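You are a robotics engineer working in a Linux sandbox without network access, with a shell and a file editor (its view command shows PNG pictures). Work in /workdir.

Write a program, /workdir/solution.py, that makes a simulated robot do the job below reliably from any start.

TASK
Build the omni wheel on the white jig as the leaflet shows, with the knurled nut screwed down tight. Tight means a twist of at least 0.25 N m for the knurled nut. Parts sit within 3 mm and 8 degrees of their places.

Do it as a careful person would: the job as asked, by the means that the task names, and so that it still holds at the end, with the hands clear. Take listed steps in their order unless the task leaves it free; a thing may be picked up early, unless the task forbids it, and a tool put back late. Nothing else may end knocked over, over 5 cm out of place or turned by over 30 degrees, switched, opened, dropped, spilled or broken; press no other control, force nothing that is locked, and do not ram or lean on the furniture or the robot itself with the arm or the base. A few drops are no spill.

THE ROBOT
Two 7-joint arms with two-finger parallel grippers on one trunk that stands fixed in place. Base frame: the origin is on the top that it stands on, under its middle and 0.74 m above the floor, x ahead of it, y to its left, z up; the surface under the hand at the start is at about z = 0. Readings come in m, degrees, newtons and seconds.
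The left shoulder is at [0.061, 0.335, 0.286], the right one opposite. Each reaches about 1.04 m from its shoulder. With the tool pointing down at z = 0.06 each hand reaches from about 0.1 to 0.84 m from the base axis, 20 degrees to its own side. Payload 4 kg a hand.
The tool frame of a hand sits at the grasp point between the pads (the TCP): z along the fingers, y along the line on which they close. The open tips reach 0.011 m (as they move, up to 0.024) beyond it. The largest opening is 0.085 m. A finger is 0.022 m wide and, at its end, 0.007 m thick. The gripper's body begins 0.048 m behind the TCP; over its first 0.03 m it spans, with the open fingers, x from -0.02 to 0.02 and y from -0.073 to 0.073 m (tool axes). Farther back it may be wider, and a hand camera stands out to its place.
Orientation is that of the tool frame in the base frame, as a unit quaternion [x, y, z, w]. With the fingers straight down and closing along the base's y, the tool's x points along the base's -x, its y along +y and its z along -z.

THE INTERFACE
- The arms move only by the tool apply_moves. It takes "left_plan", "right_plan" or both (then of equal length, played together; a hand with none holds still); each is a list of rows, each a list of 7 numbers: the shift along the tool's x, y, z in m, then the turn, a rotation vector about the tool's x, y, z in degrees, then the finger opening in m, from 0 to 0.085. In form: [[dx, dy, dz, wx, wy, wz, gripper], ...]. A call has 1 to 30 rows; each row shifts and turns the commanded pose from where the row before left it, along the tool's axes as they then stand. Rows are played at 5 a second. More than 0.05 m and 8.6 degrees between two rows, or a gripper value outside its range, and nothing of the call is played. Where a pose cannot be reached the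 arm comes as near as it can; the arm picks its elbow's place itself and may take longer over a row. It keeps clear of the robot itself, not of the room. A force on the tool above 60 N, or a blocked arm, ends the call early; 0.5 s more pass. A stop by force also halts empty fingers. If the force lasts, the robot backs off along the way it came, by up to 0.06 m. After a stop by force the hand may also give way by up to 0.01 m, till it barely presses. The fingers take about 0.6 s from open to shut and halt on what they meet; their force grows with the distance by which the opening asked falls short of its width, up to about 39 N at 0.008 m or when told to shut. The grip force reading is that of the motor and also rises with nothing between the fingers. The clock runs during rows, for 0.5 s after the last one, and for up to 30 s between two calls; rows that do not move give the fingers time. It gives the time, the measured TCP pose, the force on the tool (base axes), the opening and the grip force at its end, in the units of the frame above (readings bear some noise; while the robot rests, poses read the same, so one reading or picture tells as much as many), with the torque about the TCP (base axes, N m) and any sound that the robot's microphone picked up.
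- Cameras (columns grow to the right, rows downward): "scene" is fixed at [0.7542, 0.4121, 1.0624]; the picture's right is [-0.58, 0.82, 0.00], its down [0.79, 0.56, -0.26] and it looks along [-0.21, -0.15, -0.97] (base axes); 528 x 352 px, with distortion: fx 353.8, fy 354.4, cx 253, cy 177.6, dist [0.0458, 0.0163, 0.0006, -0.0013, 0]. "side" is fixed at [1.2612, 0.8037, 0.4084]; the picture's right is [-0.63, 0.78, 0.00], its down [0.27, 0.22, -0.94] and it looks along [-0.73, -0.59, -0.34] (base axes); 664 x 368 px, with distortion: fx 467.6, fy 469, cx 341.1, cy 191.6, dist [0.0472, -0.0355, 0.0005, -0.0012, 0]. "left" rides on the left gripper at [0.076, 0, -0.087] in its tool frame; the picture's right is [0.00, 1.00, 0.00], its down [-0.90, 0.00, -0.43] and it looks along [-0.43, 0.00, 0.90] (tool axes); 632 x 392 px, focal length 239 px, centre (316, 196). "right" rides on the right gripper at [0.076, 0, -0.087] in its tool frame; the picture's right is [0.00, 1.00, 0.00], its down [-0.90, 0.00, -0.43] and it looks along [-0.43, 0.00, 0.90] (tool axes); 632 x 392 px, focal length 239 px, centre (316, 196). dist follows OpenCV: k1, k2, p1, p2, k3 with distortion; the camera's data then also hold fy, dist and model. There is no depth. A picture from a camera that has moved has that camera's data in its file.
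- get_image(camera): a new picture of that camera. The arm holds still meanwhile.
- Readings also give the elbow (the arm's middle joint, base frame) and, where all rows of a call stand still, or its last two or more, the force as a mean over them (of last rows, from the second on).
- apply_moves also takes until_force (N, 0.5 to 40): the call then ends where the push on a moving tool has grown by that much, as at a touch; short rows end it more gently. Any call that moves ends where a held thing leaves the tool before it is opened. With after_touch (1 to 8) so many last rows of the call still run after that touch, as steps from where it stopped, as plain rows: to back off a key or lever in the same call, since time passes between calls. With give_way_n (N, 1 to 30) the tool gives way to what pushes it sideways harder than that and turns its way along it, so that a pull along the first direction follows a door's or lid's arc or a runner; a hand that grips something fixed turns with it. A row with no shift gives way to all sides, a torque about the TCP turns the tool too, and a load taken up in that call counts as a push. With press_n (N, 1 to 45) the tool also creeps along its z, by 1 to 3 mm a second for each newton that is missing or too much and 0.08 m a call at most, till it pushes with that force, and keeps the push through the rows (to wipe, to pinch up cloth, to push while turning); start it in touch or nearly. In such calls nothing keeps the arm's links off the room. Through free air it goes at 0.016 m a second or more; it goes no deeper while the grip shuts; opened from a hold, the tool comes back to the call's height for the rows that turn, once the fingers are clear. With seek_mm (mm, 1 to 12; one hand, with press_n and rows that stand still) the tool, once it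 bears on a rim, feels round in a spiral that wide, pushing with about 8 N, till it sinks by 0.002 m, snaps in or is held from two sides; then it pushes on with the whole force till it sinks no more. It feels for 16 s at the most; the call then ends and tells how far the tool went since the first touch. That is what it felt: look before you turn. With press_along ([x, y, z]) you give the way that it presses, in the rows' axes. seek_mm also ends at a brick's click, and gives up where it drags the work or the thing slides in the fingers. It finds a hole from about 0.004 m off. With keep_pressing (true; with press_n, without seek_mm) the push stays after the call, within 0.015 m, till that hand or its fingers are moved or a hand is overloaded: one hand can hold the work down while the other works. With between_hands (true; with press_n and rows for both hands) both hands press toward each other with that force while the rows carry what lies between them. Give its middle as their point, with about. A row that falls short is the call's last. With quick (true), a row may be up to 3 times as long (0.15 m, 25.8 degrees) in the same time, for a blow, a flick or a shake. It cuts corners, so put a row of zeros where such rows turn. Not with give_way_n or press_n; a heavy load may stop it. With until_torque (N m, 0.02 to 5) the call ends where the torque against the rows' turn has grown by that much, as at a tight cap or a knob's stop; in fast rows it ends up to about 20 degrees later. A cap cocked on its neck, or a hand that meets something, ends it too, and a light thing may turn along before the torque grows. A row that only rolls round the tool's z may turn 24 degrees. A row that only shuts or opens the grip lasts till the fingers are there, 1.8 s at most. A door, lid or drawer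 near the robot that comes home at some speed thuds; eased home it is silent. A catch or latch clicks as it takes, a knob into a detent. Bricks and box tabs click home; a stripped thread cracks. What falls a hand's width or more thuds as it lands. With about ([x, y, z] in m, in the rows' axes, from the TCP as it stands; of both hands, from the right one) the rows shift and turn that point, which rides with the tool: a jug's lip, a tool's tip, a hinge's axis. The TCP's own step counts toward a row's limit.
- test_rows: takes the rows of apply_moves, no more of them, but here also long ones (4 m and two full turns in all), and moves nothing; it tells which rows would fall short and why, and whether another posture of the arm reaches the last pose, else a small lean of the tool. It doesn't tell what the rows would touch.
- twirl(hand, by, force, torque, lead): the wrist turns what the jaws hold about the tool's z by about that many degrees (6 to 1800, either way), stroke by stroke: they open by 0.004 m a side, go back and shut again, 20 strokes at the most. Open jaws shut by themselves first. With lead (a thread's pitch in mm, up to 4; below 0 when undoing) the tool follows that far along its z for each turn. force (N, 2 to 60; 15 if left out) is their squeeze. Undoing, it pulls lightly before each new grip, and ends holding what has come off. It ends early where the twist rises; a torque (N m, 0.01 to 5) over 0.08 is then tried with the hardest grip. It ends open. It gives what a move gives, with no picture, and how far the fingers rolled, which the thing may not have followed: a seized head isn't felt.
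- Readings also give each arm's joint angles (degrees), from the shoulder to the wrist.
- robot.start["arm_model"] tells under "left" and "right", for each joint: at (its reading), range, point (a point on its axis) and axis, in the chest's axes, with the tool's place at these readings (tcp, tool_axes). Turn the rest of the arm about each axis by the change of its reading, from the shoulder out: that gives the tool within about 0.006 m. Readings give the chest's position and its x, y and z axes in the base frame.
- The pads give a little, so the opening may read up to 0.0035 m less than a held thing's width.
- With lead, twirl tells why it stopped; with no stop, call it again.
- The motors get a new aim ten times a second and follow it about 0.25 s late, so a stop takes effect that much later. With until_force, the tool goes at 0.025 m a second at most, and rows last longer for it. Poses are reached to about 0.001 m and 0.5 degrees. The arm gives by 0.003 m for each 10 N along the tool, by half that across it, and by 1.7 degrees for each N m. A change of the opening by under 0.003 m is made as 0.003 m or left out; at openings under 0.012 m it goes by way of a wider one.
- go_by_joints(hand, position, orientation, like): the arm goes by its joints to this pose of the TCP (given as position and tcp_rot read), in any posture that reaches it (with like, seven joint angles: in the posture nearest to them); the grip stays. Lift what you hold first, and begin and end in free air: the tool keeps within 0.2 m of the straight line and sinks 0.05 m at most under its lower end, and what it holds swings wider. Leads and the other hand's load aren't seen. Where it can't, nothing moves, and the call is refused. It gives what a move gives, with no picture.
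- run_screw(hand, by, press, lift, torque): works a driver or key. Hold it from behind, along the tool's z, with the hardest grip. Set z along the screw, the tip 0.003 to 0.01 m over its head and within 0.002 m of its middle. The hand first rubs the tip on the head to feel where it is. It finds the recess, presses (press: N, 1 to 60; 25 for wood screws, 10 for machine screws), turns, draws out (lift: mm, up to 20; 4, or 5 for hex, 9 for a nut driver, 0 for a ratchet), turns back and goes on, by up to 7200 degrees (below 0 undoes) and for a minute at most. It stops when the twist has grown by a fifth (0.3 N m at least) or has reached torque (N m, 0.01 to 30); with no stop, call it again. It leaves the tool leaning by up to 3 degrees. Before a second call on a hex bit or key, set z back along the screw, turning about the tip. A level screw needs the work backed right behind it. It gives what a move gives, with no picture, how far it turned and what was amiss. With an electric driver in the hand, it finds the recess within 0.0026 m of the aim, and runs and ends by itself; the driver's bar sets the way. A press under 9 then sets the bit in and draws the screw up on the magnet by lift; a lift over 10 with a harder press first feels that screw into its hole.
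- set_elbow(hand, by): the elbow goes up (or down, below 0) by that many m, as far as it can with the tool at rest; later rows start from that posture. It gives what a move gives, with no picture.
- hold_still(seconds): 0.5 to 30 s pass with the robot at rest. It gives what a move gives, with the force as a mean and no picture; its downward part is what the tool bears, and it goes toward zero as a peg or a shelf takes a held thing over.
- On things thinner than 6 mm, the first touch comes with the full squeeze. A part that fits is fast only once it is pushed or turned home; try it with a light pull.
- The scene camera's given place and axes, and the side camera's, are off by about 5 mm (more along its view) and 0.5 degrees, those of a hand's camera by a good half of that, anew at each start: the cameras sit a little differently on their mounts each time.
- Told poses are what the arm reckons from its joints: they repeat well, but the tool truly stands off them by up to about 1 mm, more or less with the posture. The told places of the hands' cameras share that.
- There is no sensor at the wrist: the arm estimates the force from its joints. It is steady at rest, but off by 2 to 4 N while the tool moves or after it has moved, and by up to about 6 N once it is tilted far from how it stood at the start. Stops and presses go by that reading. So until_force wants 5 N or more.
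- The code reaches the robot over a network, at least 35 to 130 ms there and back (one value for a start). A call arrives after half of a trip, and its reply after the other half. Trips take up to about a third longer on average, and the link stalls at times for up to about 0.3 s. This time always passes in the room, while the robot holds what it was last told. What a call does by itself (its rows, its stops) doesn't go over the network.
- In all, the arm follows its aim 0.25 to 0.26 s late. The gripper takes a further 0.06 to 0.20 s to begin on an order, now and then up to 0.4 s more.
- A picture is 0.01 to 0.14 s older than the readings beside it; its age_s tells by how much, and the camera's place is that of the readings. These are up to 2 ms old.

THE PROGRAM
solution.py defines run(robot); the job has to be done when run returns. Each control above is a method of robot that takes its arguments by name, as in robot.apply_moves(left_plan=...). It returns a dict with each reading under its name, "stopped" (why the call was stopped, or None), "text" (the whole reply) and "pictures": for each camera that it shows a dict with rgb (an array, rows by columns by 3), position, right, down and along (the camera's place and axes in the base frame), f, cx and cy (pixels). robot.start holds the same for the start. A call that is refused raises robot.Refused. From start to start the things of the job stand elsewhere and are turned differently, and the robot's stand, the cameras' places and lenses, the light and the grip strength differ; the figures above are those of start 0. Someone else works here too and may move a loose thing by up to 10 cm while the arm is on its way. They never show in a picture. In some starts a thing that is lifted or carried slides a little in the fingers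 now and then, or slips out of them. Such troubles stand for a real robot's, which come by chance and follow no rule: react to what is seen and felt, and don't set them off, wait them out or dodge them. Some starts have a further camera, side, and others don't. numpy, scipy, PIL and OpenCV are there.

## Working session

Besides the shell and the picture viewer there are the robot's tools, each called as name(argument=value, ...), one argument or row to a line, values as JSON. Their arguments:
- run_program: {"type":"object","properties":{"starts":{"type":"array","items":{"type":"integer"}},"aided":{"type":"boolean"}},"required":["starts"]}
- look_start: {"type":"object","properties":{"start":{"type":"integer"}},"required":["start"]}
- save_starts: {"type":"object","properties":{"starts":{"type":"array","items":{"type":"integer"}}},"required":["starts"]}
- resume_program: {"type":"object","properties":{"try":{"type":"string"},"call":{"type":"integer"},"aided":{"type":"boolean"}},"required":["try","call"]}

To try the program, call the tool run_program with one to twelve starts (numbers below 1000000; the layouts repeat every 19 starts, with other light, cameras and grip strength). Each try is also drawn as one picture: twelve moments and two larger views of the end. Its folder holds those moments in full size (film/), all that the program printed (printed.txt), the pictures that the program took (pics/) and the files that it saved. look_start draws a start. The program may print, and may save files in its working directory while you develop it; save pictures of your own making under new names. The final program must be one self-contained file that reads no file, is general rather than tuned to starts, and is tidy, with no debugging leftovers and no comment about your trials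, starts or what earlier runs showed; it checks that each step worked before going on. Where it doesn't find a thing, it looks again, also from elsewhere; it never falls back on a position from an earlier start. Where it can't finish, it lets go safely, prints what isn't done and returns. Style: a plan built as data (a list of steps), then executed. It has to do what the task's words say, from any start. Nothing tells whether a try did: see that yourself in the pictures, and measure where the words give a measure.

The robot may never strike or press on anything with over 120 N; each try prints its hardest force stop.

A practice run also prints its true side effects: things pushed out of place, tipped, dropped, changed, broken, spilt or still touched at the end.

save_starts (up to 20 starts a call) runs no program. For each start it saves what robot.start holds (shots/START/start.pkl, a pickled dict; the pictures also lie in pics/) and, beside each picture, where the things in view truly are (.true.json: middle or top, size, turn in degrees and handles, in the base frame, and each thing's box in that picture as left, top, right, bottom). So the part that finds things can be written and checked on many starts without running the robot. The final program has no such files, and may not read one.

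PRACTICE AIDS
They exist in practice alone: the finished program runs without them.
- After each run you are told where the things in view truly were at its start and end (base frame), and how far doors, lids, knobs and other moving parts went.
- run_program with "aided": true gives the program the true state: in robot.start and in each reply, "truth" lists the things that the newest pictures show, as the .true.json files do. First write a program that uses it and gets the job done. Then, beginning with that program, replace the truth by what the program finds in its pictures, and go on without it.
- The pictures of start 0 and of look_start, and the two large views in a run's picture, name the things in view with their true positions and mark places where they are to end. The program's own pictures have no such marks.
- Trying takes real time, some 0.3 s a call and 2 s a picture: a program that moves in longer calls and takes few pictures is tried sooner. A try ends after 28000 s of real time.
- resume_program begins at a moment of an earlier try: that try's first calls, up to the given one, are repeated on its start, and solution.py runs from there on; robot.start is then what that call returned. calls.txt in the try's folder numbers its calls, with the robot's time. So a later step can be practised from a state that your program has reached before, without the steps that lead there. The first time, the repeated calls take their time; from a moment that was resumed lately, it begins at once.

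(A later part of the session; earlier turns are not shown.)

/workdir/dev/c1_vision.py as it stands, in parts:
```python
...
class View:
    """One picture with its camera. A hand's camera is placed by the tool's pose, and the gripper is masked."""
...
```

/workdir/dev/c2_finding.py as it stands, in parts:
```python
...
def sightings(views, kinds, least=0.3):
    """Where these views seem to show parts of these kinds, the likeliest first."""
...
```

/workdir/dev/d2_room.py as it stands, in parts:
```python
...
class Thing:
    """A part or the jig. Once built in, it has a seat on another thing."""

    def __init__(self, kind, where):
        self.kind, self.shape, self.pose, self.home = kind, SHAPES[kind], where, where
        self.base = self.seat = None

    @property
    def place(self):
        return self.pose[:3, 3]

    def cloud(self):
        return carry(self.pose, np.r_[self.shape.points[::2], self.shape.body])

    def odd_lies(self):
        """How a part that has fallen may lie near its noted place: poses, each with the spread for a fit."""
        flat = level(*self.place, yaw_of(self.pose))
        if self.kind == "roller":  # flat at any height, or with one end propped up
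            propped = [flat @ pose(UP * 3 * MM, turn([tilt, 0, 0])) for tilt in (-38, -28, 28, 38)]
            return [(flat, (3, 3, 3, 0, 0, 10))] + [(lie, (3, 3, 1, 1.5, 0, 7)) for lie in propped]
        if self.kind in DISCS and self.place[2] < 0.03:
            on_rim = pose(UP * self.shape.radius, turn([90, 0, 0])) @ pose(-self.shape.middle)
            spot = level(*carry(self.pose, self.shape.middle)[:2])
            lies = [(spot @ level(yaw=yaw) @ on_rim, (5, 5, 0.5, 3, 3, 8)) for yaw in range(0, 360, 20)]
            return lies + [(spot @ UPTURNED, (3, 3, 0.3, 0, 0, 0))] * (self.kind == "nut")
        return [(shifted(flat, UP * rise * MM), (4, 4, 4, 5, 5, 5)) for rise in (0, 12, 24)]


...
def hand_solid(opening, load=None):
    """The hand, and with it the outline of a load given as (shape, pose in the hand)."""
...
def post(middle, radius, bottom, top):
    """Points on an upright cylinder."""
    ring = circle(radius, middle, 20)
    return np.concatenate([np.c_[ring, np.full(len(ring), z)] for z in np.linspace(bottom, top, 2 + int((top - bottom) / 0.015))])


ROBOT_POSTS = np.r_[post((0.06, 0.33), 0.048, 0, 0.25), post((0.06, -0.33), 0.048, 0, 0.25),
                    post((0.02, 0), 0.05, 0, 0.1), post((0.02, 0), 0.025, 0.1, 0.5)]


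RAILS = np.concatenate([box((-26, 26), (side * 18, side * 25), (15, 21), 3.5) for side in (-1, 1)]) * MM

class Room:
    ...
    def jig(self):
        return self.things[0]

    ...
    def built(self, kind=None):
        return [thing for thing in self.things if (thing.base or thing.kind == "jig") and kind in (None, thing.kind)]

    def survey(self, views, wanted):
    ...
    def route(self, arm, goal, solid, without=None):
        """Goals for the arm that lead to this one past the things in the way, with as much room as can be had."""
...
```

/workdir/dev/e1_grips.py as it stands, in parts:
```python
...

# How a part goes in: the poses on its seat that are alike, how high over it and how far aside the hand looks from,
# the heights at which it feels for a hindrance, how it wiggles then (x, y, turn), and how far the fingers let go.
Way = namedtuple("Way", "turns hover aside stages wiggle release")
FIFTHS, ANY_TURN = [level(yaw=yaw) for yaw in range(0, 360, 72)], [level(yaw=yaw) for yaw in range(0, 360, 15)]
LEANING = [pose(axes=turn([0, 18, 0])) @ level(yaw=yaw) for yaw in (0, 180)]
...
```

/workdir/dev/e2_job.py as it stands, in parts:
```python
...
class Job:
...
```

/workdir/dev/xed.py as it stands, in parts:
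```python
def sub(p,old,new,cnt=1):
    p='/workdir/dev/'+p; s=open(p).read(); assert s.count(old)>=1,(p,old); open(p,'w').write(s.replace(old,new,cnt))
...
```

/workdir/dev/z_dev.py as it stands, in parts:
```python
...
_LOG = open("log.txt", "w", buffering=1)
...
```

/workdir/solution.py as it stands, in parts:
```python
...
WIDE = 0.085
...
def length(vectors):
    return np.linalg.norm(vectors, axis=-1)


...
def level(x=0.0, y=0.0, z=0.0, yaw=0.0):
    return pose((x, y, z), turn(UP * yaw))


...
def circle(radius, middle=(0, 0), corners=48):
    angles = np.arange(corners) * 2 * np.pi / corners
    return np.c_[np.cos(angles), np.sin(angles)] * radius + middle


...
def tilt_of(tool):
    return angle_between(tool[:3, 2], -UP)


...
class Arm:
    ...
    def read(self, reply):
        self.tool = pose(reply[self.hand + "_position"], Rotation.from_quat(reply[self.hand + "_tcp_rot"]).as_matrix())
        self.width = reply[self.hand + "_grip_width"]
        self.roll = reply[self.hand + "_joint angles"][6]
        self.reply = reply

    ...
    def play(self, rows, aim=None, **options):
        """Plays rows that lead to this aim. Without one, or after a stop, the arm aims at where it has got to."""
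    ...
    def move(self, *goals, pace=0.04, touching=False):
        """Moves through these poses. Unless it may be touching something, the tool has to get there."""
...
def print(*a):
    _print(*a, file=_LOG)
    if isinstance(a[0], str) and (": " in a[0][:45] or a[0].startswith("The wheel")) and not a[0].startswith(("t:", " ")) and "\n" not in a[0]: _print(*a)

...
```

resume_program(
  try="030_start412",
  call=363,
)

```text
start 412: the program ran to its end; ended at 859 s after 109 calls; force stops 0; side effects: none; picture: runs/033_start412/film.png
truly, at the start (base frame, m): hub plate middle [0.559, 0.294, 0.031], turned -67.0 degrees; middle plate middle [0.752, 0.318, 0.013], turned 147.0 degrees; cover plate middle [0.95, 0.169, 0.004], turned -29.0 degrees; thrust washer middle [0.542, 0.12, 0.004], turned 124.0 degrees; wheel roller middle [0.365, 0.259, 0.018], turned 180.0 degrees; wheel roller middle [0.312, 0.259, 0.018], turned 180.0 degrees; wheel roller middle [0.261, 0.259, 0.018], turned 180.0 degrees; wheel roller middle [0.208, 0.259, 0.018], turned 180.0 degrees; wheel roller middle [0.156, 0.259, 0.018], turned 180.0 degrees; wheel roller middle [0.365, 0.175, 0.018], turned 180.0 degrees; wheel roller middle [0.312, 0.175, 0.018], turned 180.0 degrees; wheel roller middle [0.261, 0.175, 0.018], turned 180.0 degrees; wheel roller middle [0.208, 0.175, 0.018], turned 180.0 degrees; wheel roller middle [0.156, 0.175, 0.018], turned 180.0 degrees; knurled nut middle [0.788, -0.059, 0.007], turned 102.0 degrees; leaflet middle [0.494, -0.047, 0.133], turned -173.0 degrees
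truly, at the end (base frame, m): hub plate middle [0.504, 0.203, 0.051], turned -37.0 degrees; middle plate middle [0.505, 0.201, 0.044], turned 179.0 degrees; cover plate middle [0.507, 0.2, 0.06], turned -37.0 degrees; thrust washer middle [0.505, 0.201, 0.068], turned 129.0 degrees; wheel roller middle [0.49, 0.249, 0.028], turned -72.0 degrees; wheel roller middle [0.489, 0.154, 0.028], turned -109.0 degrees; wheel roller middle [0.521, 0.249, 0.053], turned -109.0 degrees; wheel roller middle [0.464, 0.172, 0.053], turned 35.0 degrees; wheel roller middle [0.555, 0.201, 0.053], turned 179.0 degrees; wheel roller middle [0.546, 0.231, 0.028], turned -144.0 degrees; wheel roller middle [0.454, 0.202, 0.028], turned 179.0 degrees; wheel roller middle [0.545, 0.172, 0.028], turned 143.0 degrees; wheel roller middle [0.465, 0.231, 0.053], turned -37.0 degrees; wheel roller middle [0.52, 0.154, 0.053], turned -72.0 degrees; knurled nut middle [0.505, 0.202, 0.079], turned -9.0 degrees; leaflet middle [0.493, -0.047, 0.133], turned -173.0 degrees
left: 0 859.0
```

```bash
cd /workdir; cat runs/033_start412/log.txt | grep -v "down 0.008\|lower [73] \| id \|^leaflet" | cut -c1-195
```

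```text
survey [] [('nut', 832, -10, 0, 0)]
STEP nut started on the stud 517.0
  v4 measure nut [834.4 -11.9  -0.2] yaw 0.0 d [ 2.1 -2.  -0.2  0.   0.   0. ] q 0.72 n 134
    down 0.0  err [-0.1 -0.7 -0.6] F [1.0, 0.5, -2.6] w 0.0543 g 0.0 t 532.4 
    gripped nut (30, 1) err [-0.2 -0.4 -0.4] F [0.7, 1.6, -1.6] w 0.0373 g 26.6 t 533.8 [ 11  76 -32  36  21  44  21]
  v5 held nut [699.6 129.5  35.6] yaw 6.1 d [-1.7  0.7  3.8  0.2 -1.5  0.3] q 0.68 n 121
  v5 wide nut [699.4 129.6  34.5] yaw 6.2 d [-2.4  0.6  4.7  0.  -2.5  0. ] q 0.70 n 119
    lower 0  err [ 0.   0.  -0.2] F [1.9, 0.5, -3.2] w 0.0373 g 26.8 t 545.0 
    let go nut  err [0.  0.1 0. ] F [1.5, 0.2, -2.4] w 0.0473 g 0.0 t 546.4 [ -5  55 -26  91  22  10  12]
  v6 measure nut [700.2 129.5  14.2] yaw 0.0 d [ 0.2 -0.5 -0.   0.   0.   0. ] q 0.51 n 219
      ODD tilt 180
  v7 measure nut [699.  129.7  14.2] yaw 0.0 d [-1.1  0.2  0.1  0.   0.   0. ] q 0.54 n 220
    down 0.0  err [-0.1  0.4  0.2] F [2.6, 1.3, -2.6] w 0.0543 g 0.1 t 558.6 
    gripped nut (63, 2) err [-0.1  0.5  0.1] F [2.7, 0.9, -2.1] w 0.0381 g 26.9 t 560.0 [-39  90 -65  91  17   8  78]
  v8 held nut [207.9  93.3  55.4] yaw -2.2 d [ 0.6 -0.2  0.2  0.1 -0.6  0.3] q 0.40 n 203
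  v8 wide nut [207.9  93.3  55.4] yaw -2.0 d [ 0.6 -0.2  0.3  0.  -0.5  0. ] q 0.40 n 203
    lower 0  err [-0.1  0.   0.5] F [0.0, 0.9, -1.2] w 0.0381 g 26.6 t 577.7 
    let go nut  err [0.1 0.  0.3] F [0.6, 0.6, -1.2] w 0.0481 g 0.0 t 579.2 [ 68  56 -15 101  28  72   1]
  v9 measure nut [204.2  82.7  -0. ] yaw -102.2 d [ 2.5 -0.3 -0.   0.   0.   0. ] q 0.50 n 140
    down 0.0  err [ 0.  -0.4 -0.4] F [0.0, 0.5, -0.9] w 0.054 g 0.1 t 588.3 
    gripped nut (0, 0) err [ 0.  -0.5 -0.3] F [0.2, -0.1, -1.0] w 0.0375 g 26.4 t 589.8 [ 49  33 -14 136  33  14   9]
  v10 heldU nut [204.2  81.3  55.8] yaw -102.2 d [ 1.1 -0.2 -1.8  0.2 -2.4  0. ] q 0.29 n 180
  v10 wideU nut [203.6  78.5  60.1] yaw -102.2 d [ 3.7 -0.1 -6.1  0.  -5.  -0. ] q 0.33 n 165
  v10 held nut [204.7  83.1  39.6] yaw -102.2 d [-0.4 -0.2  0.2  0.1 -0.9 -0. ] q 0.51 n 101
  v10 wide nut [204.7  83.3  39.3] yaw -102.2 d [-0.6 -0.2  0.4  0.  -1.1 -0. ] q 0.51 n 101
  v11 held nut [511.6 236.5  97.6] yaw -99.2 d [-0.7 -0.1  0.6  0.2 -1.1 -0. ] q 0.61 n 101
  v11 wide nut [511.6 236.9  97.2] yaw -99.2 d [-1.1 -0.1  1.   0.  -1.6 -0. ] q 0.62 n 101
  v11 measure hub [504.8 201.   20. ] yaw 35.7 d [-0.7 -0.4  0.  -0.  -0.  -0.3] q 0.35 n 125
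   nut touches at [0.37761851 0.68726164 0.29384958]
    twirl 360 0.45 [None, 634.9, 360.0, 4, [-0.3, 0.4, -0.8]]
  v12 measure nut [505.  201.7  80.4] yaw 35.9 d [ 0.5  0.4 -0.6 -0.1  0.1  0.2] q 0.65 n 142
   seat miss [ 0.51  0.38 -0.58]
STEP nut screwed down tight 637.8
  v13 measure nut [504.9 201.3  80.4] yaw 0.0 d [-0.1 -0.3  0.   0.   0.   0. ] q 0.59 n 131
    down 0.0  err [-0.2  0.1 -0. ] F [-0.1, 0.1, -0.2] w 0.054 g 0.0 t 643.1 
    twirl 720 0.45 [None, 703.5, 720.0, 6, [0.5, 0.4, -1.1]]
  v14 measure nut [504.7 201.5  76.9] yaw 0.0 d [-0.3  0.1  0.   0.   0.   0. ] q 0.62 n 131
    down 0.0  err [0.3 0.  0.1] F [1.0, 0.4, 0.0] w 0.0543 g 0.1 t 711.2 
    twirl 720 0.45 [None, 771.3, 720.0, 6, [0.7, 1.6, -0.1]]
  v15 measure nut [504.7 201.4  73.4] yaw 0.0 d [ 0.1 -0.1  0.   0.   0.   0. ] q 0.62 n 132
    down 0.0  err [0.5 0.3 0.2] F [0.3, -0.1, -0.6] w 0.0543 g 0.0 t 779.0 
    twirl 652 0.45 ['the twist at the wrist rose to the torque asked for', 808.3, 236.0, 4, [0.1, 0.3, -0.4]]
  v16 measure nut [504.6 201.8  72. ] yaw 0.0 d [-0.1  0.4  0.   0.   0.   0. ] q 0.54 n 131
    down 0.0  err [ 0.7 -0.3 -0.1] F [0.7, 1.3, -0.8] w 0.054 g 0.2 t 816.2 
    twirl 360 0.45 ['the twist at the wrist rose to the torque asked for', 830.2, 27.0, 2, [0.9, 0.8, -1.0]]
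  v17 measure nut [505.2 201.7  72. ] yaw 0.0 d [ 0.6 -0.1  0.   0.   0.   0. ] q 0.65 n 128
    down 0.0  err [0.2 0.3 0.5] F [1.1, 0.4, 0.4] w 0.054 g 0.1 t 838.1 
    twirl 360 0.45 ['the twist at the wrist rose to the torque asked for', 852.2, 27.0, 2, [-0.3, -0.8, -1.2]]
  v18 measure nut [505.3 201.7  71.2] yaw 35.7 d [ 0.8  0.3 -0.8 -0.2 -0.   0. ] q 0.55 n 129
   seat miss [ 0.79  0.28 -0.83]
```

View /workdir/runs/033_start412/film.png

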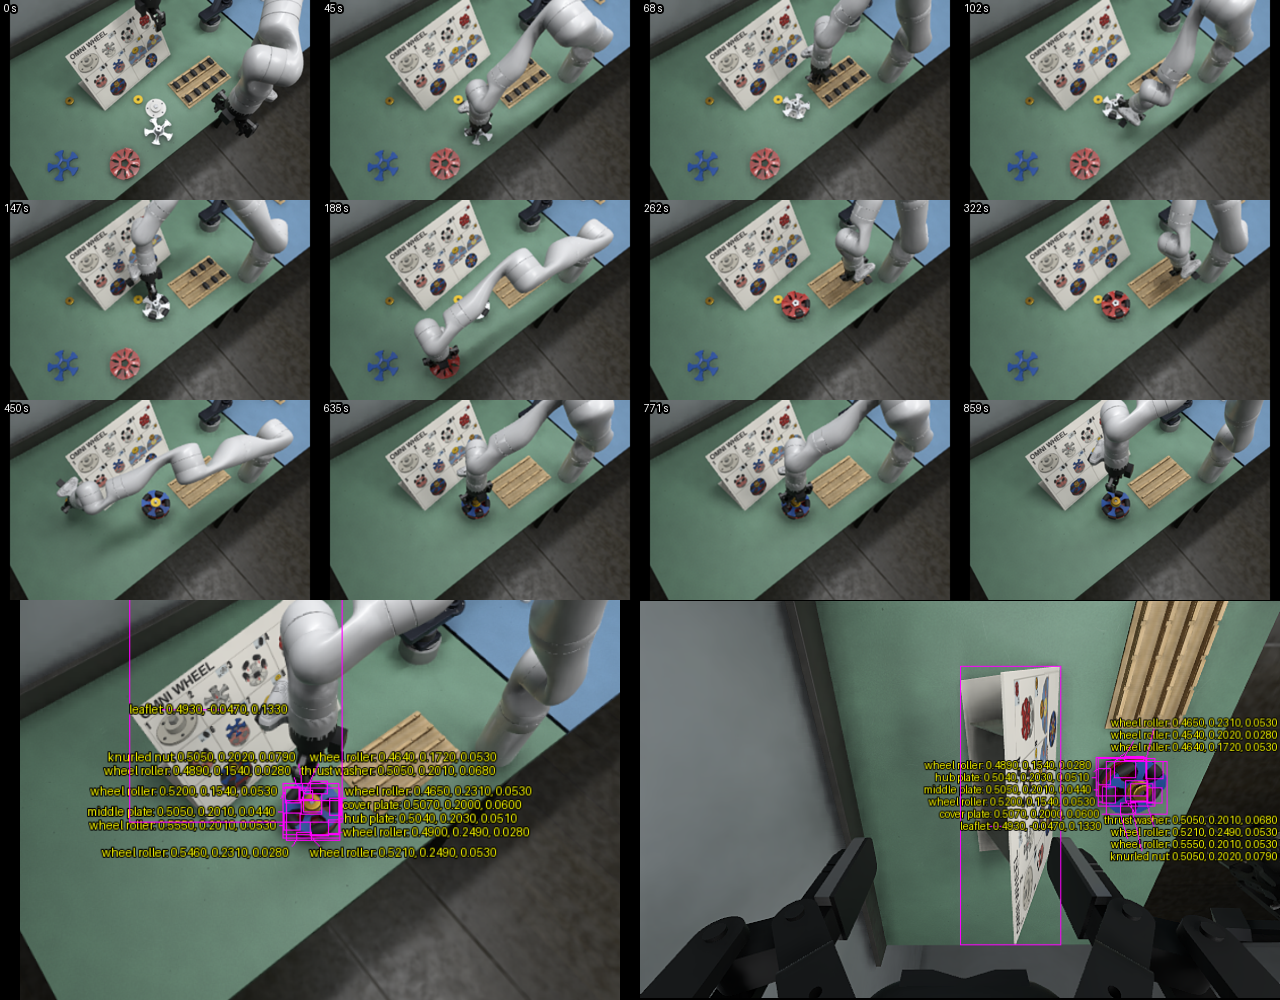

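```bash
cd /workdir/dev; cat z_drop.py; cd ..; grep -h "left the tool\|slipped" runs/0{12,13,20,30}_*/log.txt runs/0{12,13,20,30}_*/printed.txt | cut -c1-220; grep -c SLID runs/0{20,30}_*/log.txt | grep -v ":0"
```

```text
# ---- dev only: lets parts fall on purpose, to try the recovery
_take, _travel, _carry_out = Job.take, Job.travel, Job.carry_out
def _drop(self, why):
    arm = self.arm; self._mode = None
    _LOG.write(f"INJECT {why} {self.held.kind} at {(arm.tool @ self.in_hand)[:3,3].round(3)}\n")
    self.robot.apply_moves(**{arm.hand + "_plan": [[0, 0, 0, 0, 0, 0, min(arm.width + 0.012, WIDE)]] * 3})
    arm.play([np.zeros(6)] * 2, arm.aim)
def take(self, thing):
    out = _take(self, thing)
    if self._mode == "lift": _drop(self, "lift")
    return out
def travel(self, goal, opening=None):
    if self.held and self._mode == "carry":
        arm = self.arm
        goals = self.room.route(arm, goal, hand_solid(arm.width, (self.held.shape, self.in_hand)), self.held)
        way = [t for t in arm.way(goals, 0.03) if length((t[:3, 3] - self.room.jig.place)[:2]) > 0.14]
        if way:
            arm.move(*way[:1 + int(self._rng.uniform(0.3, 1) * len(way))]); _drop(self, "carry")
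    return _travel(self, goal, opening)
def carry_out(self, step):
    if not hasattr(self, "_rng"): self._rng = np.random.default_rng(int(self.robot.start["pictures"]["scene"]["rgb"].sum()))
    self._mode = self._rng.choice(["lift", "carry", None], p=[0.35, 0.15, 0.5])
    return _carry_out(self, step)
Job.take, Job.travel, Job.carry_out = take, travel, carry_out
stopped in row 3 (left hand): the held thing left the tool; the commanded pose is now the measured one
hub plate on the jig: the part slipped out of the fingers
    stopped in row 3 (right hand): the held thing left the tool; the commanded pose is now the measured one [ 0.0785 -0.1654  0.0686] 0.0256 426.7
nut started on the stud: the part slipped out of the fingers
    stopped in row 3 (left hand): the held thing left the tool; the commanded pose is now the measured one [0.8052 0.0323 0.0702] 0.0 462.3
nut started on the stud: the part slipped out of the fingers
    stopped in row 3 (left hand): the held thing left the tool; the commanded pose is now the measured one [ 0.793  -0.027   0.0699] 0.0 495.9
nut started on the stud: the part slipped out of the fingers
hub plate on the jig: the part slipped out of the fingers
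nut started on the stud: the part slipped out of the fingers
nut started on the stud: the part slipped out of the fingers
nut started on the stud: the part slipped out of the fingers
runs/020_start204/log.txt:1
runs/030_start403/log.txt:1
```

```bash
cd /workdir/dev; cat > final.sh <<'E'
#!/bin/sh
cd /workdir/dev; cat [a-e]*_*.py | grep -v '  # dev$' > ../solution.py; python3 -m py_compile ../solution.py
E
sh final.sh; awk 'length>120{print FILENAME": "FNR": "length": "$0}' ../solution.py; grep -n "dev\|print" ../solution.py; python3 - <<'E'
import ast,re,collections
src=open('/workdir/solution.py').read(); t=ast.parse(src)
words=collections.Counter(re.findall(r'[A-Za-z_]\w*',src))
defs=set()
for n in ast.walk(t):
    if isinstance(n,(ast.FunctionDef,ast.ClassDef)): defs.add(n.name)
    if isinstance(n,ast.Name) and isinstance(n.ctx,ast.Store): defs.add(n.id)
    if isinstance(n,ast.arg): defs.add(n.arg)
print([d for d in defs if words[d]<2])
st=collections.Counter(); ld=collections.Counter()
for n in ast.walk(t):
    if isinstance(n,ast.Attribute): (st if isinstance(n.ctx,ast.Store) else ld)[n.attr]+=1
print([a for a in st if not ld[a]])
for f in ast.walk(t):
    if isinstance(f,ast.FunctionDef):
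        s={n.id for n in ast.walk(f) if isinstance(n,ast.Name) and isinstance(n.ctx,ast.Store)}|{a.arg for a in f.args.args}
        l={n.id for n in ast.walk(f) if isinstance(n,ast.Name) and isinstance(n.ctx,ast.Load)}
        if s-l-{'_','self'}: print(f.name,s-l)
E
grep -n "\.guess\|\.opening\b\|sureness" ../solution.py | cut -c1-140
```

```text
../solution.py: 503: 127:         found = [(float(score), level(*point, yaw)) for score, point, yaw in zip(best[peaks], self.points[peaks], yaws[peaks])]
../solution.py: 788: 130:     return np.concatenate([np.c_[ring, np.full(len(ring), z)] for z in np.linspace(bottom, top, 2 + int((top - bottom) / 0.015))])
../solution.py: 810: 124:         return [thing for thing in self.things if thing.base is None and thing.kind != "jig" and kind in (None, thing.kind)]
../solution.py: 1025: 121:         found = sightings([View(pictures["scene"])] + [View(pictures[arm.hand], arm) for arm in self.arms], ["jig"], 0.6)
../solution.py: 1238: 124:         """The tool's pose on the held part as that is to lie. An upturned nut is set on its rim, to tip onto its collar."""
1415:                print(f"{step.name}: {trouble}")
1424:                print(f"withdrawing: {trouble}")
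1451:        print("Not done: " + "; ".join(step.name for step in job.to_do) + ".")
1453:        print("The wheel is built and its nut is tight.")
[]
[]
258:            self.tool, self.opening = arm.tool, arm.width
352:        self.views, self.shape, self.guess, self.axes, self.others = views, shape, guess, axes, others
368:        pivot = carry(self.guess, self.shape.middle)
369:        return pose(pivot + self.axes @ change[:3], turn(self.axes @ change[3:])) @ shifted(self.guess, -pivot)
409:            self.sureness = pull @ self.gain + np.eye(6)
410:            step = np.linalg.solve(self.sureness, pull @ self.target - self.state)
601:        self.aim, self.opening, self.holding = self.tool, WIDE, None
667:        plan = [[*map(float, row), self.opening] for row in rows]
706:        self.opening, self.holding = float(np.clip(opening, 0, WIDE)), None
712:        self.aim, self.opening, self.holding = self.tool, min(self.width, WIDE), None
1101:        arm.opening = opening or arm.opening
1102:        solid = hand_solid(max(arm.width, arm.opening), (self.held.shape, self.in_hand) if self.held else None)
1157:                if hand_solid(grasp.opening).gap(grasp.tool, obstacles) > 0.001:
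1175:            self.travel(backed(grasp.tool, 0.06), grasp.opening)
1200:            arm.grip(grasp.opening)
```

```bash
cd /workdir/dev; cat > /tmp/e.py <<'E'
from xed import *
sub('c2_finding.py','''        found = [(float(score), level(*point, yaw)) for score, point, yaw in zip(best[peaks], self.points[peaks], yaws[peaks])]
        return sorted(found, key=lambda match: -match[0])
''','''        found = sorted(zip(best[peaks], self.points[peaks], yaws[peaks]), key=lambda match: -match[0])
        return [(float(score), level(*point, yaw)) for score, point, yaw in found]
''')
sub('d2_room.py','''    ring = circle(radius, middle, 20)
    return np.concatenate([np.c_[ring, np.full(len(ring), z)] for z in np.linspace(bottom, top, 2 + int((top - bottom) / 0.015))])
''','''    ring, heights = circle(radius, middle, 20), np.linspace(bottom, top, 2 + int((top - bottom) / 0.015))
    return np.concatenate([np.c_[ring, np.full(len(ring), z)] for z in heights])
''')
sub('d2_room.py','''post((0.02, 0), 0.025, 0.1, 0.5)]


RAILS''','''post((0.02, 0), 0.025, 0.1, 0.5)]
RAILS''')
sub('d2_room.py','''        return [thing for thing in self.things if thing.base is None and thing.kind != "jig" and kind in (None, thing.kind)]
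''','''        return [thing for thing in self.things if not thing.fixed and kind in (None, thing.kind)]
''')
sub('d2_room.py','''        return [thing for thing in self.things if (thing.base or thing.kind == "jig") and kind in (None, thing.kind)]
''','''        return [thing for thing in self.things if thing.fixed and kind in (None, thing.kind)]
''')
sub('d2_room.py','''    def cloud(self):
''','''    @property
    def fixed(self):
        return self.base is not None or self.kind == "jig"

    def cloud(self):
''')
sub('e2_job.py','''        found = sightings([View(pictures["scene"])] + [View(pictures[arm.hand], arm) for arm in self.arms], ["jig"], 0.6)
''','''        views = [View(pictures["scene"])] + [View(pictures[arm.hand], arm) for arm in self.arms]
        found = sightings(views, ["jig"], 0.6)
''')
sub('e2_job.py','''"""The tool's pose on the held part as that is to lie. An upturned nut is set on its rim, to tip onto its collar."""''','''"""The tool's pose on the held part as that is to lie. An upturned nut is set on its rim, to tip over."""''')
sub('c1_vision.py','''            self.tool, self.opening = arm.tool, arm.width
''','''            self.tool = arm.tool
            self.opening = arm.width  # dev
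''')
sub('c1_vision.py','''            self.sureness = pull @ self.gain + np.eye(6)
            step = np.linalg.solve(self.sureness, pull @ self.target - self.state)
''','''            step = np.linalg.solve(pull @ self.gain + np.eye(6), pull @ self.target - self.state)
''')
sub('e1_grips.py','''}


# How a part goes in''','''}

# How a part goes in''')
E
PYTHONPATH=. python3 /tmp/e.py; sh final.sh; awk 'length>120{print FILENAME": "FNR": "length": "$0}' ../solution.py
cat > z_drop.py <<'E'

# ---- dev only: lets parts fall on purpose, to try the recovery
_travel, _carry_out = Job.travel, Job.carry_out
def _drop(self, why):
    arm = self.arm; self._mode -= 1
    _LOG.write(f"INJECT {why} {self.held.kind} at {(arm.tool @ self.in_hand)[:3,3].round(3)} tilt {tilt_of(arm.tool):.0f}\n")
    self.robot.apply_moves(**{arm.hand + "_plan": [[0, 0, 0, 0, 0, 0, min(arm.width + 0.012, WIDE)]] * 3})
    arm.play([np.zeros(6)] * 2, arm.aim)
def travel(self, goal, opening=None):
    if self.held and self._mode and length((self.arm.aim[:3, 3] - self.room.jig.place)[:2]) > 0.1:
        arm = self.arm
        goals = self.room.route(arm, goal, hand_solid(arm.width, (self.held.shape, self.in_hand)), self.held)
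        way = [t for t in arm.way(goals, 0.02) if length((t[:3, 3] - self.room.jig.place)[:2]) > 0.12]
        if way:
            arm.move(way[min(len(way) - 1, int(self._rng.integers(0, 3)))]); _drop(self, "early")
    return _travel(self, goal, opening)
def carry_out(self, step):
    if not hasattr(self, "_rng"): self._rng = np.random.default_rng(int(self.robot.start["pictures"]["scene"]["rgb"].sum()))
    self._mode = int(self._rng.choice([0, 1, 2], p=[0.9, 0.1, 0] if step.kind == "roller" else [0, 0.75, 0.25]))
    return _carry_out(self, step)
Job.travel, Job.carry_out = travel, carry_out
E
sh build.sh z_dev.py z_drop.py
```

```text
(no output)
```

run_program(
  starts=[500,501,503,505,507,510],
)

```text
start 500: the program ran to its end; ended at 975 s after 576 calls; force stops 0; side effects: none; picture: runs/034_start500/film.png
truly, at the start (base frame, m): hub plate middle [0.491, 0.319, 0.031], turned -151.0 degrees; middle plate middle [0.471, 0.088, 0.013], turned 166.0 degrees; cover plate middle [0.72, 0.247, 0.004], turned -148.0 degrees; thrust washer middle [0.872, 0.147, 0.004], turned 16.0 degrees; wheel roller middle [0.365, 0.259, 0.018], turned 180.0 degrees; wheel roller middle [0.312, 0.259, 0.018], turned 180.0 degrees; wheel roller middle [0.261, 0.259, 0.018], turned 180.0 degrees; wheel roller middle [0.208, 0.259, 0.018], turned 180.0 degrees; wheel roller middle [0.156, 0.259, 0.018], turned 180.0 degrees; wheel roller middle [0.365, 0.175, 0.018], turned 180.0 degrees; wheel roller middle [0.312, 0.175, 0.018], turned 180.0 degrees; wheel roller middle [0.261, 0.175, 0.018], turned 180.0 degrees; wheel roller middle [0.208, 0.175, 0.018], turned 180.0 degrees; wheel roller middle [0.156, 0.175, 0.018], turned 180.0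 degrees; knurled nut middle [0.954, 0.076, 0.007], turned -49.0 degrees; leaflet middle [0.557, -0.176, 0.133], turned -178.0 degrees
truly, at the end (base frame, m): hub plate middle [0.507, 0.202, 0.051], turned 179.0 degrees; middle plate middle [0.505, 0.202, 0.044], turned 179.0 degrees; cover plate middle [0.503, 0.202, 0.06], turned 179.0 degrees; thrust washer middle [0.506, 0.202, 0.068], turned 17.0 degrees; wheel roller middle [0.491, 0.25, 0.028], turned -73.0 degrees; wheel roller middle [0.488, 0.154, 0.028], turned -109.0 degrees; wheel roller middle [0.521, 0.249, 0.053], turned 71.0 degrees; wheel roller middle [0.464, 0.173, 0.053], turned 35.0 degrees; wheel roller middle [0.52, 0.153, 0.053], turned 107.0 degrees; wheel roller middle [0.547, 0.231, 0.028], turned -145.0 degrees; wheel roller middle [0.455, 0.203, 0.028], turned 179.0 degrees; wheel roller middle [0.545, 0.171, 0.028], turned 143.0 degrees; wheel roller middle [0.465, 0.232, 0.053], turned -37.0 degrees; wheel roller middle [0.556, 0.201, 0.053], turned 179.0 degrees; knurled nut middle [0.505, 0.202, 0.079], turned 55.0 degrees; leaflet middle [0.557, -0.176, 0.133], turned -178.0 degrees
hub plate on the jig: the part slipped out of the fingers
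middle plate on the hub: the part slipped out of the fingers
roller 4 in the middle plate: the part slipped out of the fingers
roller 5 in the middle plate: the part slipped out of the fingers
cover plate on the middle plate: the part slipped out of the fingers
washer on the stud: the part slipped out of the fingers
nut started on the stud: the part slipped out of the fingers
nut started on the stud: the part slipped out of the fingers
The wheel is built and its nut is tight.

start 501: the program ran to its end; ended at 932 s after 535 calls; force stops 0; side effects: none; picture: runs/034_start501/film.png
truly, at the start (base frame, m): hub plate middle [0.413, -0.312, 0.031], turned -61.0 degrees; middle plate middle [0.416, -0.117, 0.013], turned 86.0 degrees; cover plate middle [0.006, -0.162, 0.004], turned -140.0 degrees; thrust washer middle [0.215, -0.333, 0.004], turned -114.0 degrees; wheel roller middle [0.636, -0.259, 0.018], turned 0.0 degrees; wheel roller middle [0.689, -0.259, 0.018], turned 0.0 degrees; wheel roller middle [0.74, -0.259, 0.018], turned 0.0 degrees; wheel roller middle [0.793, -0.259, 0.018], turned 0.0 degrees; wheel roller middle [0.845, -0.259, 0.018], turned 0.0 degrees; wheel roller middle [0.636, -0.175, 0.018], turned 0.0 degrees; wheel roller middle [0.689, -0.175, 0.018], turned 0.0 degrees; wheel roller middle [0.74, -0.175, 0.018], turned 0.0 degrees; wheel roller middle [0.793, -0.175, 0.018], turned 0.0 degrees; wheel roller middle [0.845, -0.175, 0.018], turned 0.0 degrees; knurled nut middle [0.16, -0.074, 0.007], turned -54.0 degrees; leaflet middle [0.463, 0.094, 0.133], turned -2.0 degrees
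truly, at the end (base frame, m): hub plate middle [0.495, -0.2, 0.051], turned -71.0 degrees; middle plate middle [0.496, -0.202, 0.044], turned 73.0 degrees; cover plate middle [0.494, -0.201, 0.06], turned 145.0 degrees; thrust washer middle [0.496, -0.202, 0.068], turned -119.0 degrees; wheel roller middle [0.51, -0.153, 0.028], turned 73.0 degrees; wheel roller middle [0.455, -0.233, 0.028], turned -143.0 degrees; wheel roller middle [0.536, -0.171, 0.053], turned 37.0 degrees; wheel roller middle [0.445, -0.202, 0.053], turned 0.0 degrees; wheel roller middle [0.537, -0.231, 0.053], turned 145.0 degrees; wheel roller middle [0.546, -0.201, 0.028], turned 1.0 degrees; wheel roller middle [0.454, -0.173, 0.028], turned 145.0 degrees; wheel roller middle [0.512, -0.25, 0.028], turned 109.0 degrees; wheel roller middle [0.479, -0.154, 0.053], turned 109.0 degrees; wheel roller middle [0.481, -0.25, 0.053], turned -107.0 degrees; knurled nut middle [0.495, -0.202, 0.079], turned 63.0 degrees; leaflet middle [0.463, 0.094, 0.133], turned -2.0 degrees
hub plate on the jig: the part slipped out of the fingers
middle plate on the hub: the part slipped out of the fingers
cover plate on the middle plate: the part slipped out of the fingers
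washer on the stud: the part slipped out of the fingers
washer on the stud: the part slipped out of the fingers
nut started on the stud: the part slipped out of the fingers
The wheel is built and its nut is tight.

start 503: the program ran to its end; ended at 644 s after 440 calls; force stops 6, the hardest at 73 N; side effects: om roller4 is still touched; picture: runs/034_start503/film.png
truly, at the start (base frame, m): hub plate middle [0.552, 0.298, 0.031], turned 125.0 degrees; middle plate middle [0.554, 0.104, 0.013], turned 144.0 degrees; cover plate middle [0.881, 0.071, 0.004], turned -172.0 degrees; thrust washer middle [0.715, 0.081, 0.004], turned -119.0 degrees; wheel roller middle [0.365, 0.259, 0.018], turned 180.0 degrees; wheel roller middle [0.312, 0.259, 0.018], turned 180.0 degrees; wheel roller middle [0.261, 0.259, 0.018], turned 180.0 degrees; wheel roller middle [0.208, 0.259, 0.018], turned 180.0 degrees; wheel roller middle [0.156, 0.259, 0.018], turned 180.0 degrees; wheel roller middle [0.365, 0.175, 0.018], turned 180.0 degrees; wheel roller middle [0.312, 0.175, 0.018], turned 180.0 degrees; wheel roller middle [0.261, 0.175, 0.018], turned 180.0 degrees; wheel roller middle [0.208, 0.175, 0.018], turned 180.0 degrees; wheel roller middle [0.156, 0.175, 0.018], turned 180.0 degrees; knurled nut middle [0.975, 0.208, 0.007], turned 95.0 degrees; leaflet middle [0.525, -0.152, 0.133], turned -171.0 degrees
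truly, at the end (base frame, m): hub plate middle [0.506, 0.2, 0.051], turned 107.0 degrees; middle plate middle [0.506, 0.202, 0.044], turned 108.0 degrees; cover plate middle [0.881, 0.071, 0.004], turned -172.0 degrees; thrust washer middle [0.715, 0.081, 0.004], turned -119.0 degrees; wheel roller middle [0.49, 0.25, 0.028], turned -73.0 degrees; wheel roller middle [0.489, 0.154, 0.028], turned -109.0 degrees; wheel roller middle [0.522, 0.25, 0.053], turned 72.0 degrees; wheel roller middle [0.188, 0.258, 0.017], turned 58.0 degrees; wheel roller middle [0.168, 0.259, 0.223], turned -180.0 degrees; wheel roller middle [0.546, 0.231, 0.028], turned -145.0 degrees; wheel roller middle [0.455, 0.203, 0.028], turned 179.0 degrees; wheel roller middle [0.545, 0.172, 0.028], turned 144.0 degrees; wheel roller middle [0.465, 0.232, 0.053], turned -36.0 degrees; wheel roller middle [0.465, 0.172, 0.053], turned -144.0 degrees; knurled nut middle [0.975, 0.208, 0.007], turned 95.0 degrees; leaflet middle [0.525, -0.152, 0.133], turned -171.0 degrees
hub plate on the jig: the fingers didn't close on the middle
roller 1 in the hub plate: the part slipped out of the fingers
middle plate on the hub: the part slipped out of the fingers
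roller 3 in the middle plate: the part slipped out of the fingers
roller 3 in the middle plate: the roller can't be reached
roller 3 in the middle plate: the roller can't be reached
roller 4 in the middle plate: no roller is found that can be taken
roller 4 in the middle plate: the roller can't be reached
roller 4 in the middle plate: the roller can't be reached
roller 4 in the middle plate: the roller can't be reached
roller 4 in the middle plate: the roller can't be reached
roller 4 in the middle plate: no roller is found that can be taken
roller 4 in the middle plate: no roller is found that can be taken
roller 4 in the middle plate: a move was stopped: stopped in row 2 (left hand): the force on the tool passed its limit at 72 N (the readings are from after the stop); the commanded pose is now the measured one
withdrawing: a move was stopped: stopped in row 3 (left hand): the force on the tool passed its limit at 72 N (the readings are from after the stop); the commanded pose is now the measured one
withdrawing: a move was stopped: stopped in row 3 (left hand): the force on the tool passed its limit at 73 N (the readings are from after the stop); the commanded pose is now the measured one
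withdrawing: a move was stopped: stopped in row 4 (left hand): the force on the tool passed its limit at 72 N (the readings are from after the stop); the commanded pose is now the measured one
withdrawing: a move was stopped: stopped in row 4 (left hand): the force on the tool passed its limit at 69 N (the readings are from after the stop); the commanded pose is now the measured one
withdrawing: the part slipped out of the fingers
Not done: roller 4 in the middle plate; roller 5 in the middle plate; cover plate on the middle plate; washer on the stud; nut started on the stud; nut screwed down tight.

start 505: the program ran to its end; ended at 1117 s after 669 calls; force stops 0; side effects: none; picture: runs/034_start505/film.png
truly, at the start (base frame, m): hub plate middle [0.625, 0.295, 0.031], turned 40.0 degrees; middle plate middle [0.725, 0.096, 0.013], turned 173.0 degrees; cover plate middle [0.85, 0.252, 0.004], turned -96.0 degrees; thrust washer middle [0.979, 0.174, 0.004], turned -42.0 degrees; wheel roller middle [0.364, 0.259, 0.018], turned 180.0 degrees; wheel roller middle [0.312, 0.259, 0.018], turned 180.0 degrees; wheel roller middle [0.26, 0.259, 0.018], turned 180.0 degrees; wheel roller middle [0.208, 0.259, 0.018], turned -180.0 degrees; wheel roller middle [0.156, 0.259, 0.018], turned -180.0 degrees; wheel roller middle [0.364, 0.175, 0.018], turned 180.0 degrees; wheel roller middle [0.312, 0.175, 0.018], turned 180.0 degrees; wheel roller middle [0.26, 0.175, 0.018], turned 180.0 degrees; wheel roller middle [0.208, 0.175, 0.018], turned -180.0 degrees; wheel roller middle [0.156, 0.175, 0.018], turned -180.0 degrees; knurled nut middle [0.974, 0.335, 0.007], turned -178.0 degrees; leaflet middle [0.472, -0.179, 0.133], turned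 -176.0 degrees
truly, at the end (base frame, m): hub plate middle [0.504, 0.201, 0.051], turned 36.0 degrees; middle plate middle [0.505, 0.202, 0.044], turned -180.0 degrees; cover plate middle [0.505, 0.2, 0.06], turned -108.0 degrees; thrust washer middle [0.506, 0.202, 0.068], turned -33.0 degrees; wheel roller middle [0.49, 0.25, 0.028], turned -72.0 degrees; wheel roller middle [0.49, 0.154, 0.028], turned -108.0 degrees; wheel roller middle [0.521, 0.25, 0.053], turned 72.0 degrees; wheel roller middle [0.465, 0.172, 0.053], turned 36.0 degrees; wheel roller middle [0.556, 0.202, 0.053], turned 180.0 degrees; wheel roller middle [0.546, 0.232, 0.028], turned -144.0 degrees; wheel roller middle [0.455, 0.202, 0.028], turned 180.0 degrees; wheel roller middle [0.546, 0.172, 0.028], turned 144.0 degrees; wheel roller middle [0.465, 0.231, 0.053], turned -36.0 degrees; wheel roller middle [0.521, 0.154, 0.053], turned -72.0 degrees; knurled nut middle [0.505, 0.202, 0.079], turned 171.0 degrees; leaflet middle [0.472, -0.179, 0.133], turned -176.0 degrees
hub plate on the jig: the part slipped out of the fingers
roller 5 in the hub plate: the part slipped out of the fingers
middle plate on the hub: the part slipped out of the fingers
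middle plate on the hub: the part slipped out of the fingers
cover plate on the middle plate: the part slipped out of the fingers
washer on the stud: the part slipped out of the fingers
nut started on the stud: the part slipped out of the fingers
nut started on the stud: the part slipped out of the fingers
nut started on the stud: the fingers didn't close on the nut
The wheel is built and its nut is tight.

start 507: the program ran to its end; ended at 945 s after 519 calls; force stops 0; side effects: none; picture: runs/034_start507/film.png
truly, at the start (base frame, m): hub plate middle [0.559, 0.294, 0.031], turned -67.0 degrees; middle plate middle [0.752, 0.318, 0.013], turned 147.0 degrees; cover plate middle [0.95, 0.169, 0.004], turned -29.0 degrees; thrust washer middle [0.542, 0.12, 0.004], turned 124.0 degrees; wheel roller middle [0.365, 0.259, 0.018], turned 180.0 degrees; wheel roller middle [0.312, 0.259, 0.018], turned 180.0 degrees; wheel roller middle [0.261, 0.259, 0.018], turned 180.0 degrees; wheel roller middle [0.208, 0.259, 0.018], turned 180.0 degrees; wheel roller middle [0.156, 0.259, 0.018], turned 180.0 degrees; wheel roller middle [0.365, 0.175, 0.018], turned 180.0 degrees; wheel roller middle [0.312, 0.175, 0.018], turned 180.0 degrees; wheel roller middle [0.261, 0.175, 0.018], turned 180.0 degrees; wheel roller middle [0.208, 0.175, 0.018], turned 180.0 degrees; wheel roller middle [0.156, 0.175, 0.018], turned 180.0 degrees; knurled nut middle [0.788, -0.059, 0.007], turned 102.0 degrees; leaflet middle [0.494, -0.047, 0.133], turned -173.0 degrees
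truly, at the end (base frame, m): hub plate middle [0.504, 0.203, 0.051], turned -38.0 degrees; middle plate middle [0.505, 0.202, 0.044], turned 106.0 degrees; cover plate middle [0.506, 0.201, 0.06], turned -37.0 degrees; thrust washer middle [0.506, 0.202, 0.068], turned 126.0 degrees; wheel roller middle [0.491, 0.25, 0.028], turned -74.0 degrees; wheel roller middle [0.488, 0.154, 0.028], turned -110.0 degrees; wheel roller middle [0.522, 0.249, 0.053], turned 70.0 degrees; wheel roller middle [0.464, 0.174, 0.053], turned 34.0 degrees; wheel roller middle [0.555, 0.2, 0.053], turned 178.0 degrees; wheel roller middle [0.547, 0.23, 0.028], turned -146.0 degrees; wheel roller middle [0.455, 0.204, 0.028], turned 178.0 degrees; wheel roller middle [0.545, 0.171, 0.028], turned 142.0 degrees; wheel roller middle [0.466, 0.233, 0.053], turned -38.0 degrees; wheel roller middle [0.519, 0.154, 0.053], turned -74.0 degrees; knurled nut middle [0.505, 0.202, 0.079], turned 28.0 degrees; leaflet middle [0.494, -0.047, 0.133], turned -173.0 degrees
middle plate on the hub: the part slipped out of the fingers
cover plate on the middle plate: the part slipped out of the fingers
nut started on the stud: the part slipped out of the fingers
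nut started on the stud: the part slipped out of the fingers
The wheel is built and its nut is tight.

start 510: the program ran to its end; ended at 547 s after 384 calls; force stops 0; side effects: none; picture: runs/034_start510/film.png
truly, at the start (base frame, m): hub plate middle [0.539, 0.308, 0.031], turned -127.0 degrees; middle plate middle [0.548, 0.103, 0.013], turned 9.0 degrees; cover plate middle [0.863, 0.312, 0.004], turned 5.0 degrees; thrust washer middle [0.702, 0.255, 0.004], turned -6.0 degrees; wheel roller middle [0.364, 0.259, 0.018], turned 180.0 degrees; wheel roller middle [0.312, 0.259, 0.018], turned 180.0 degrees; wheel roller middle [0.26, 0.259, 0.018], turned 180.0 degrees; wheel roller middle [0.208, 0.259, 0.018], turned -180.0 degrees; wheel roller middle [0.156, 0.259, 0.018], turned -180.0 degrees; wheel roller middle [0.364, 0.175, 0.018], turned 180.0 degrees; wheel roller middle [0.312, 0.175, 0.018], turned 180.0 degrees; wheel roller middle [0.26, 0.175, 0.018], turned 180.0 degrees; wheel roller middle [0.208, 0.175, 0.018], turned -180.0 degrees; wheel roller middle [0.156, 0.175, 0.018], turned -180.0 degrees; knurled nut middle [0.854, 0.11, 0.007], turned -127.0 degrees; leaflet middle [0.499, -0.144, 0.133], turned -169.0 degrees
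truly, at the end (base frame, m): hub plate middle [0.507, 0.202, 0.051], turned 180.0 degrees; middle plate middle [0.505, 0.202, 0.044], turned -35.0 degrees; cover plate middle [0.863, 0.312, 0.004], turned 5.0 degrees; thrust washer middle [0.702, 0.255, 0.004], turned -6.0 degrees; wheel roller middle [0.489, 0.251, 0.028], turned -72.0 degrees; wheel roller middle [0.49, 0.154, 0.028], turned -108.0 degrees; wheel roller middle [0.546, 0.172, 0.028], turned 144.0 degrees; wheel roller middle [0.464, 0.231, 0.053], turned -35.0 degrees; wheel roller middle [0.522, 0.154, 0.053], turned -71.0 degrees; wheel roller middle [0.546, 0.232, 0.028], turned -144.0 degrees; wheel roller middle [0.455, 0.202, 0.028], turned 180.0 degrees; wheel roller middle [0.278, 0.175, 0.017], turned -56.0 degrees; wheel roller middle [0.52, 0.25, 0.053], turned -107.0 degrees; wheel roller middle [0.465, 0.172, 0.053], turned -143.0 degrees; knurled nut middle [0.854, 0.11, 0.007], turned -127.0 degrees; leaflet middle [0.499, -0.144, 0.133], turned -169.0 degrees
hub plate on the jig: the part slipped out of the fingers
roller 5 in the hub plate: the part slipped out of the fingers
middle plate on the hub: the part slipped out of the fingers
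roller 5 in the middle plate: no roller is found that can be taken
roller 5 in the middle plate: no roller is found that can be taken
roller 5 in the middle plate: no roller is found that can be taken
roller 5 in the middle plate: no roller is found that can be taken
roller 5 in the middle plate: no roller is found that can be taken
roller 5 in the middle plate: no roller is found that can be taken
roller 5 in the middle plate: no roller is found that can be taken
roller 5 in the middle plate: no roller is found that can be taken
Not done: roller 5 in the middle plate; cover plate on the middle plate; washer on the stud; nut started on the stud; nut screwed down tight.
```

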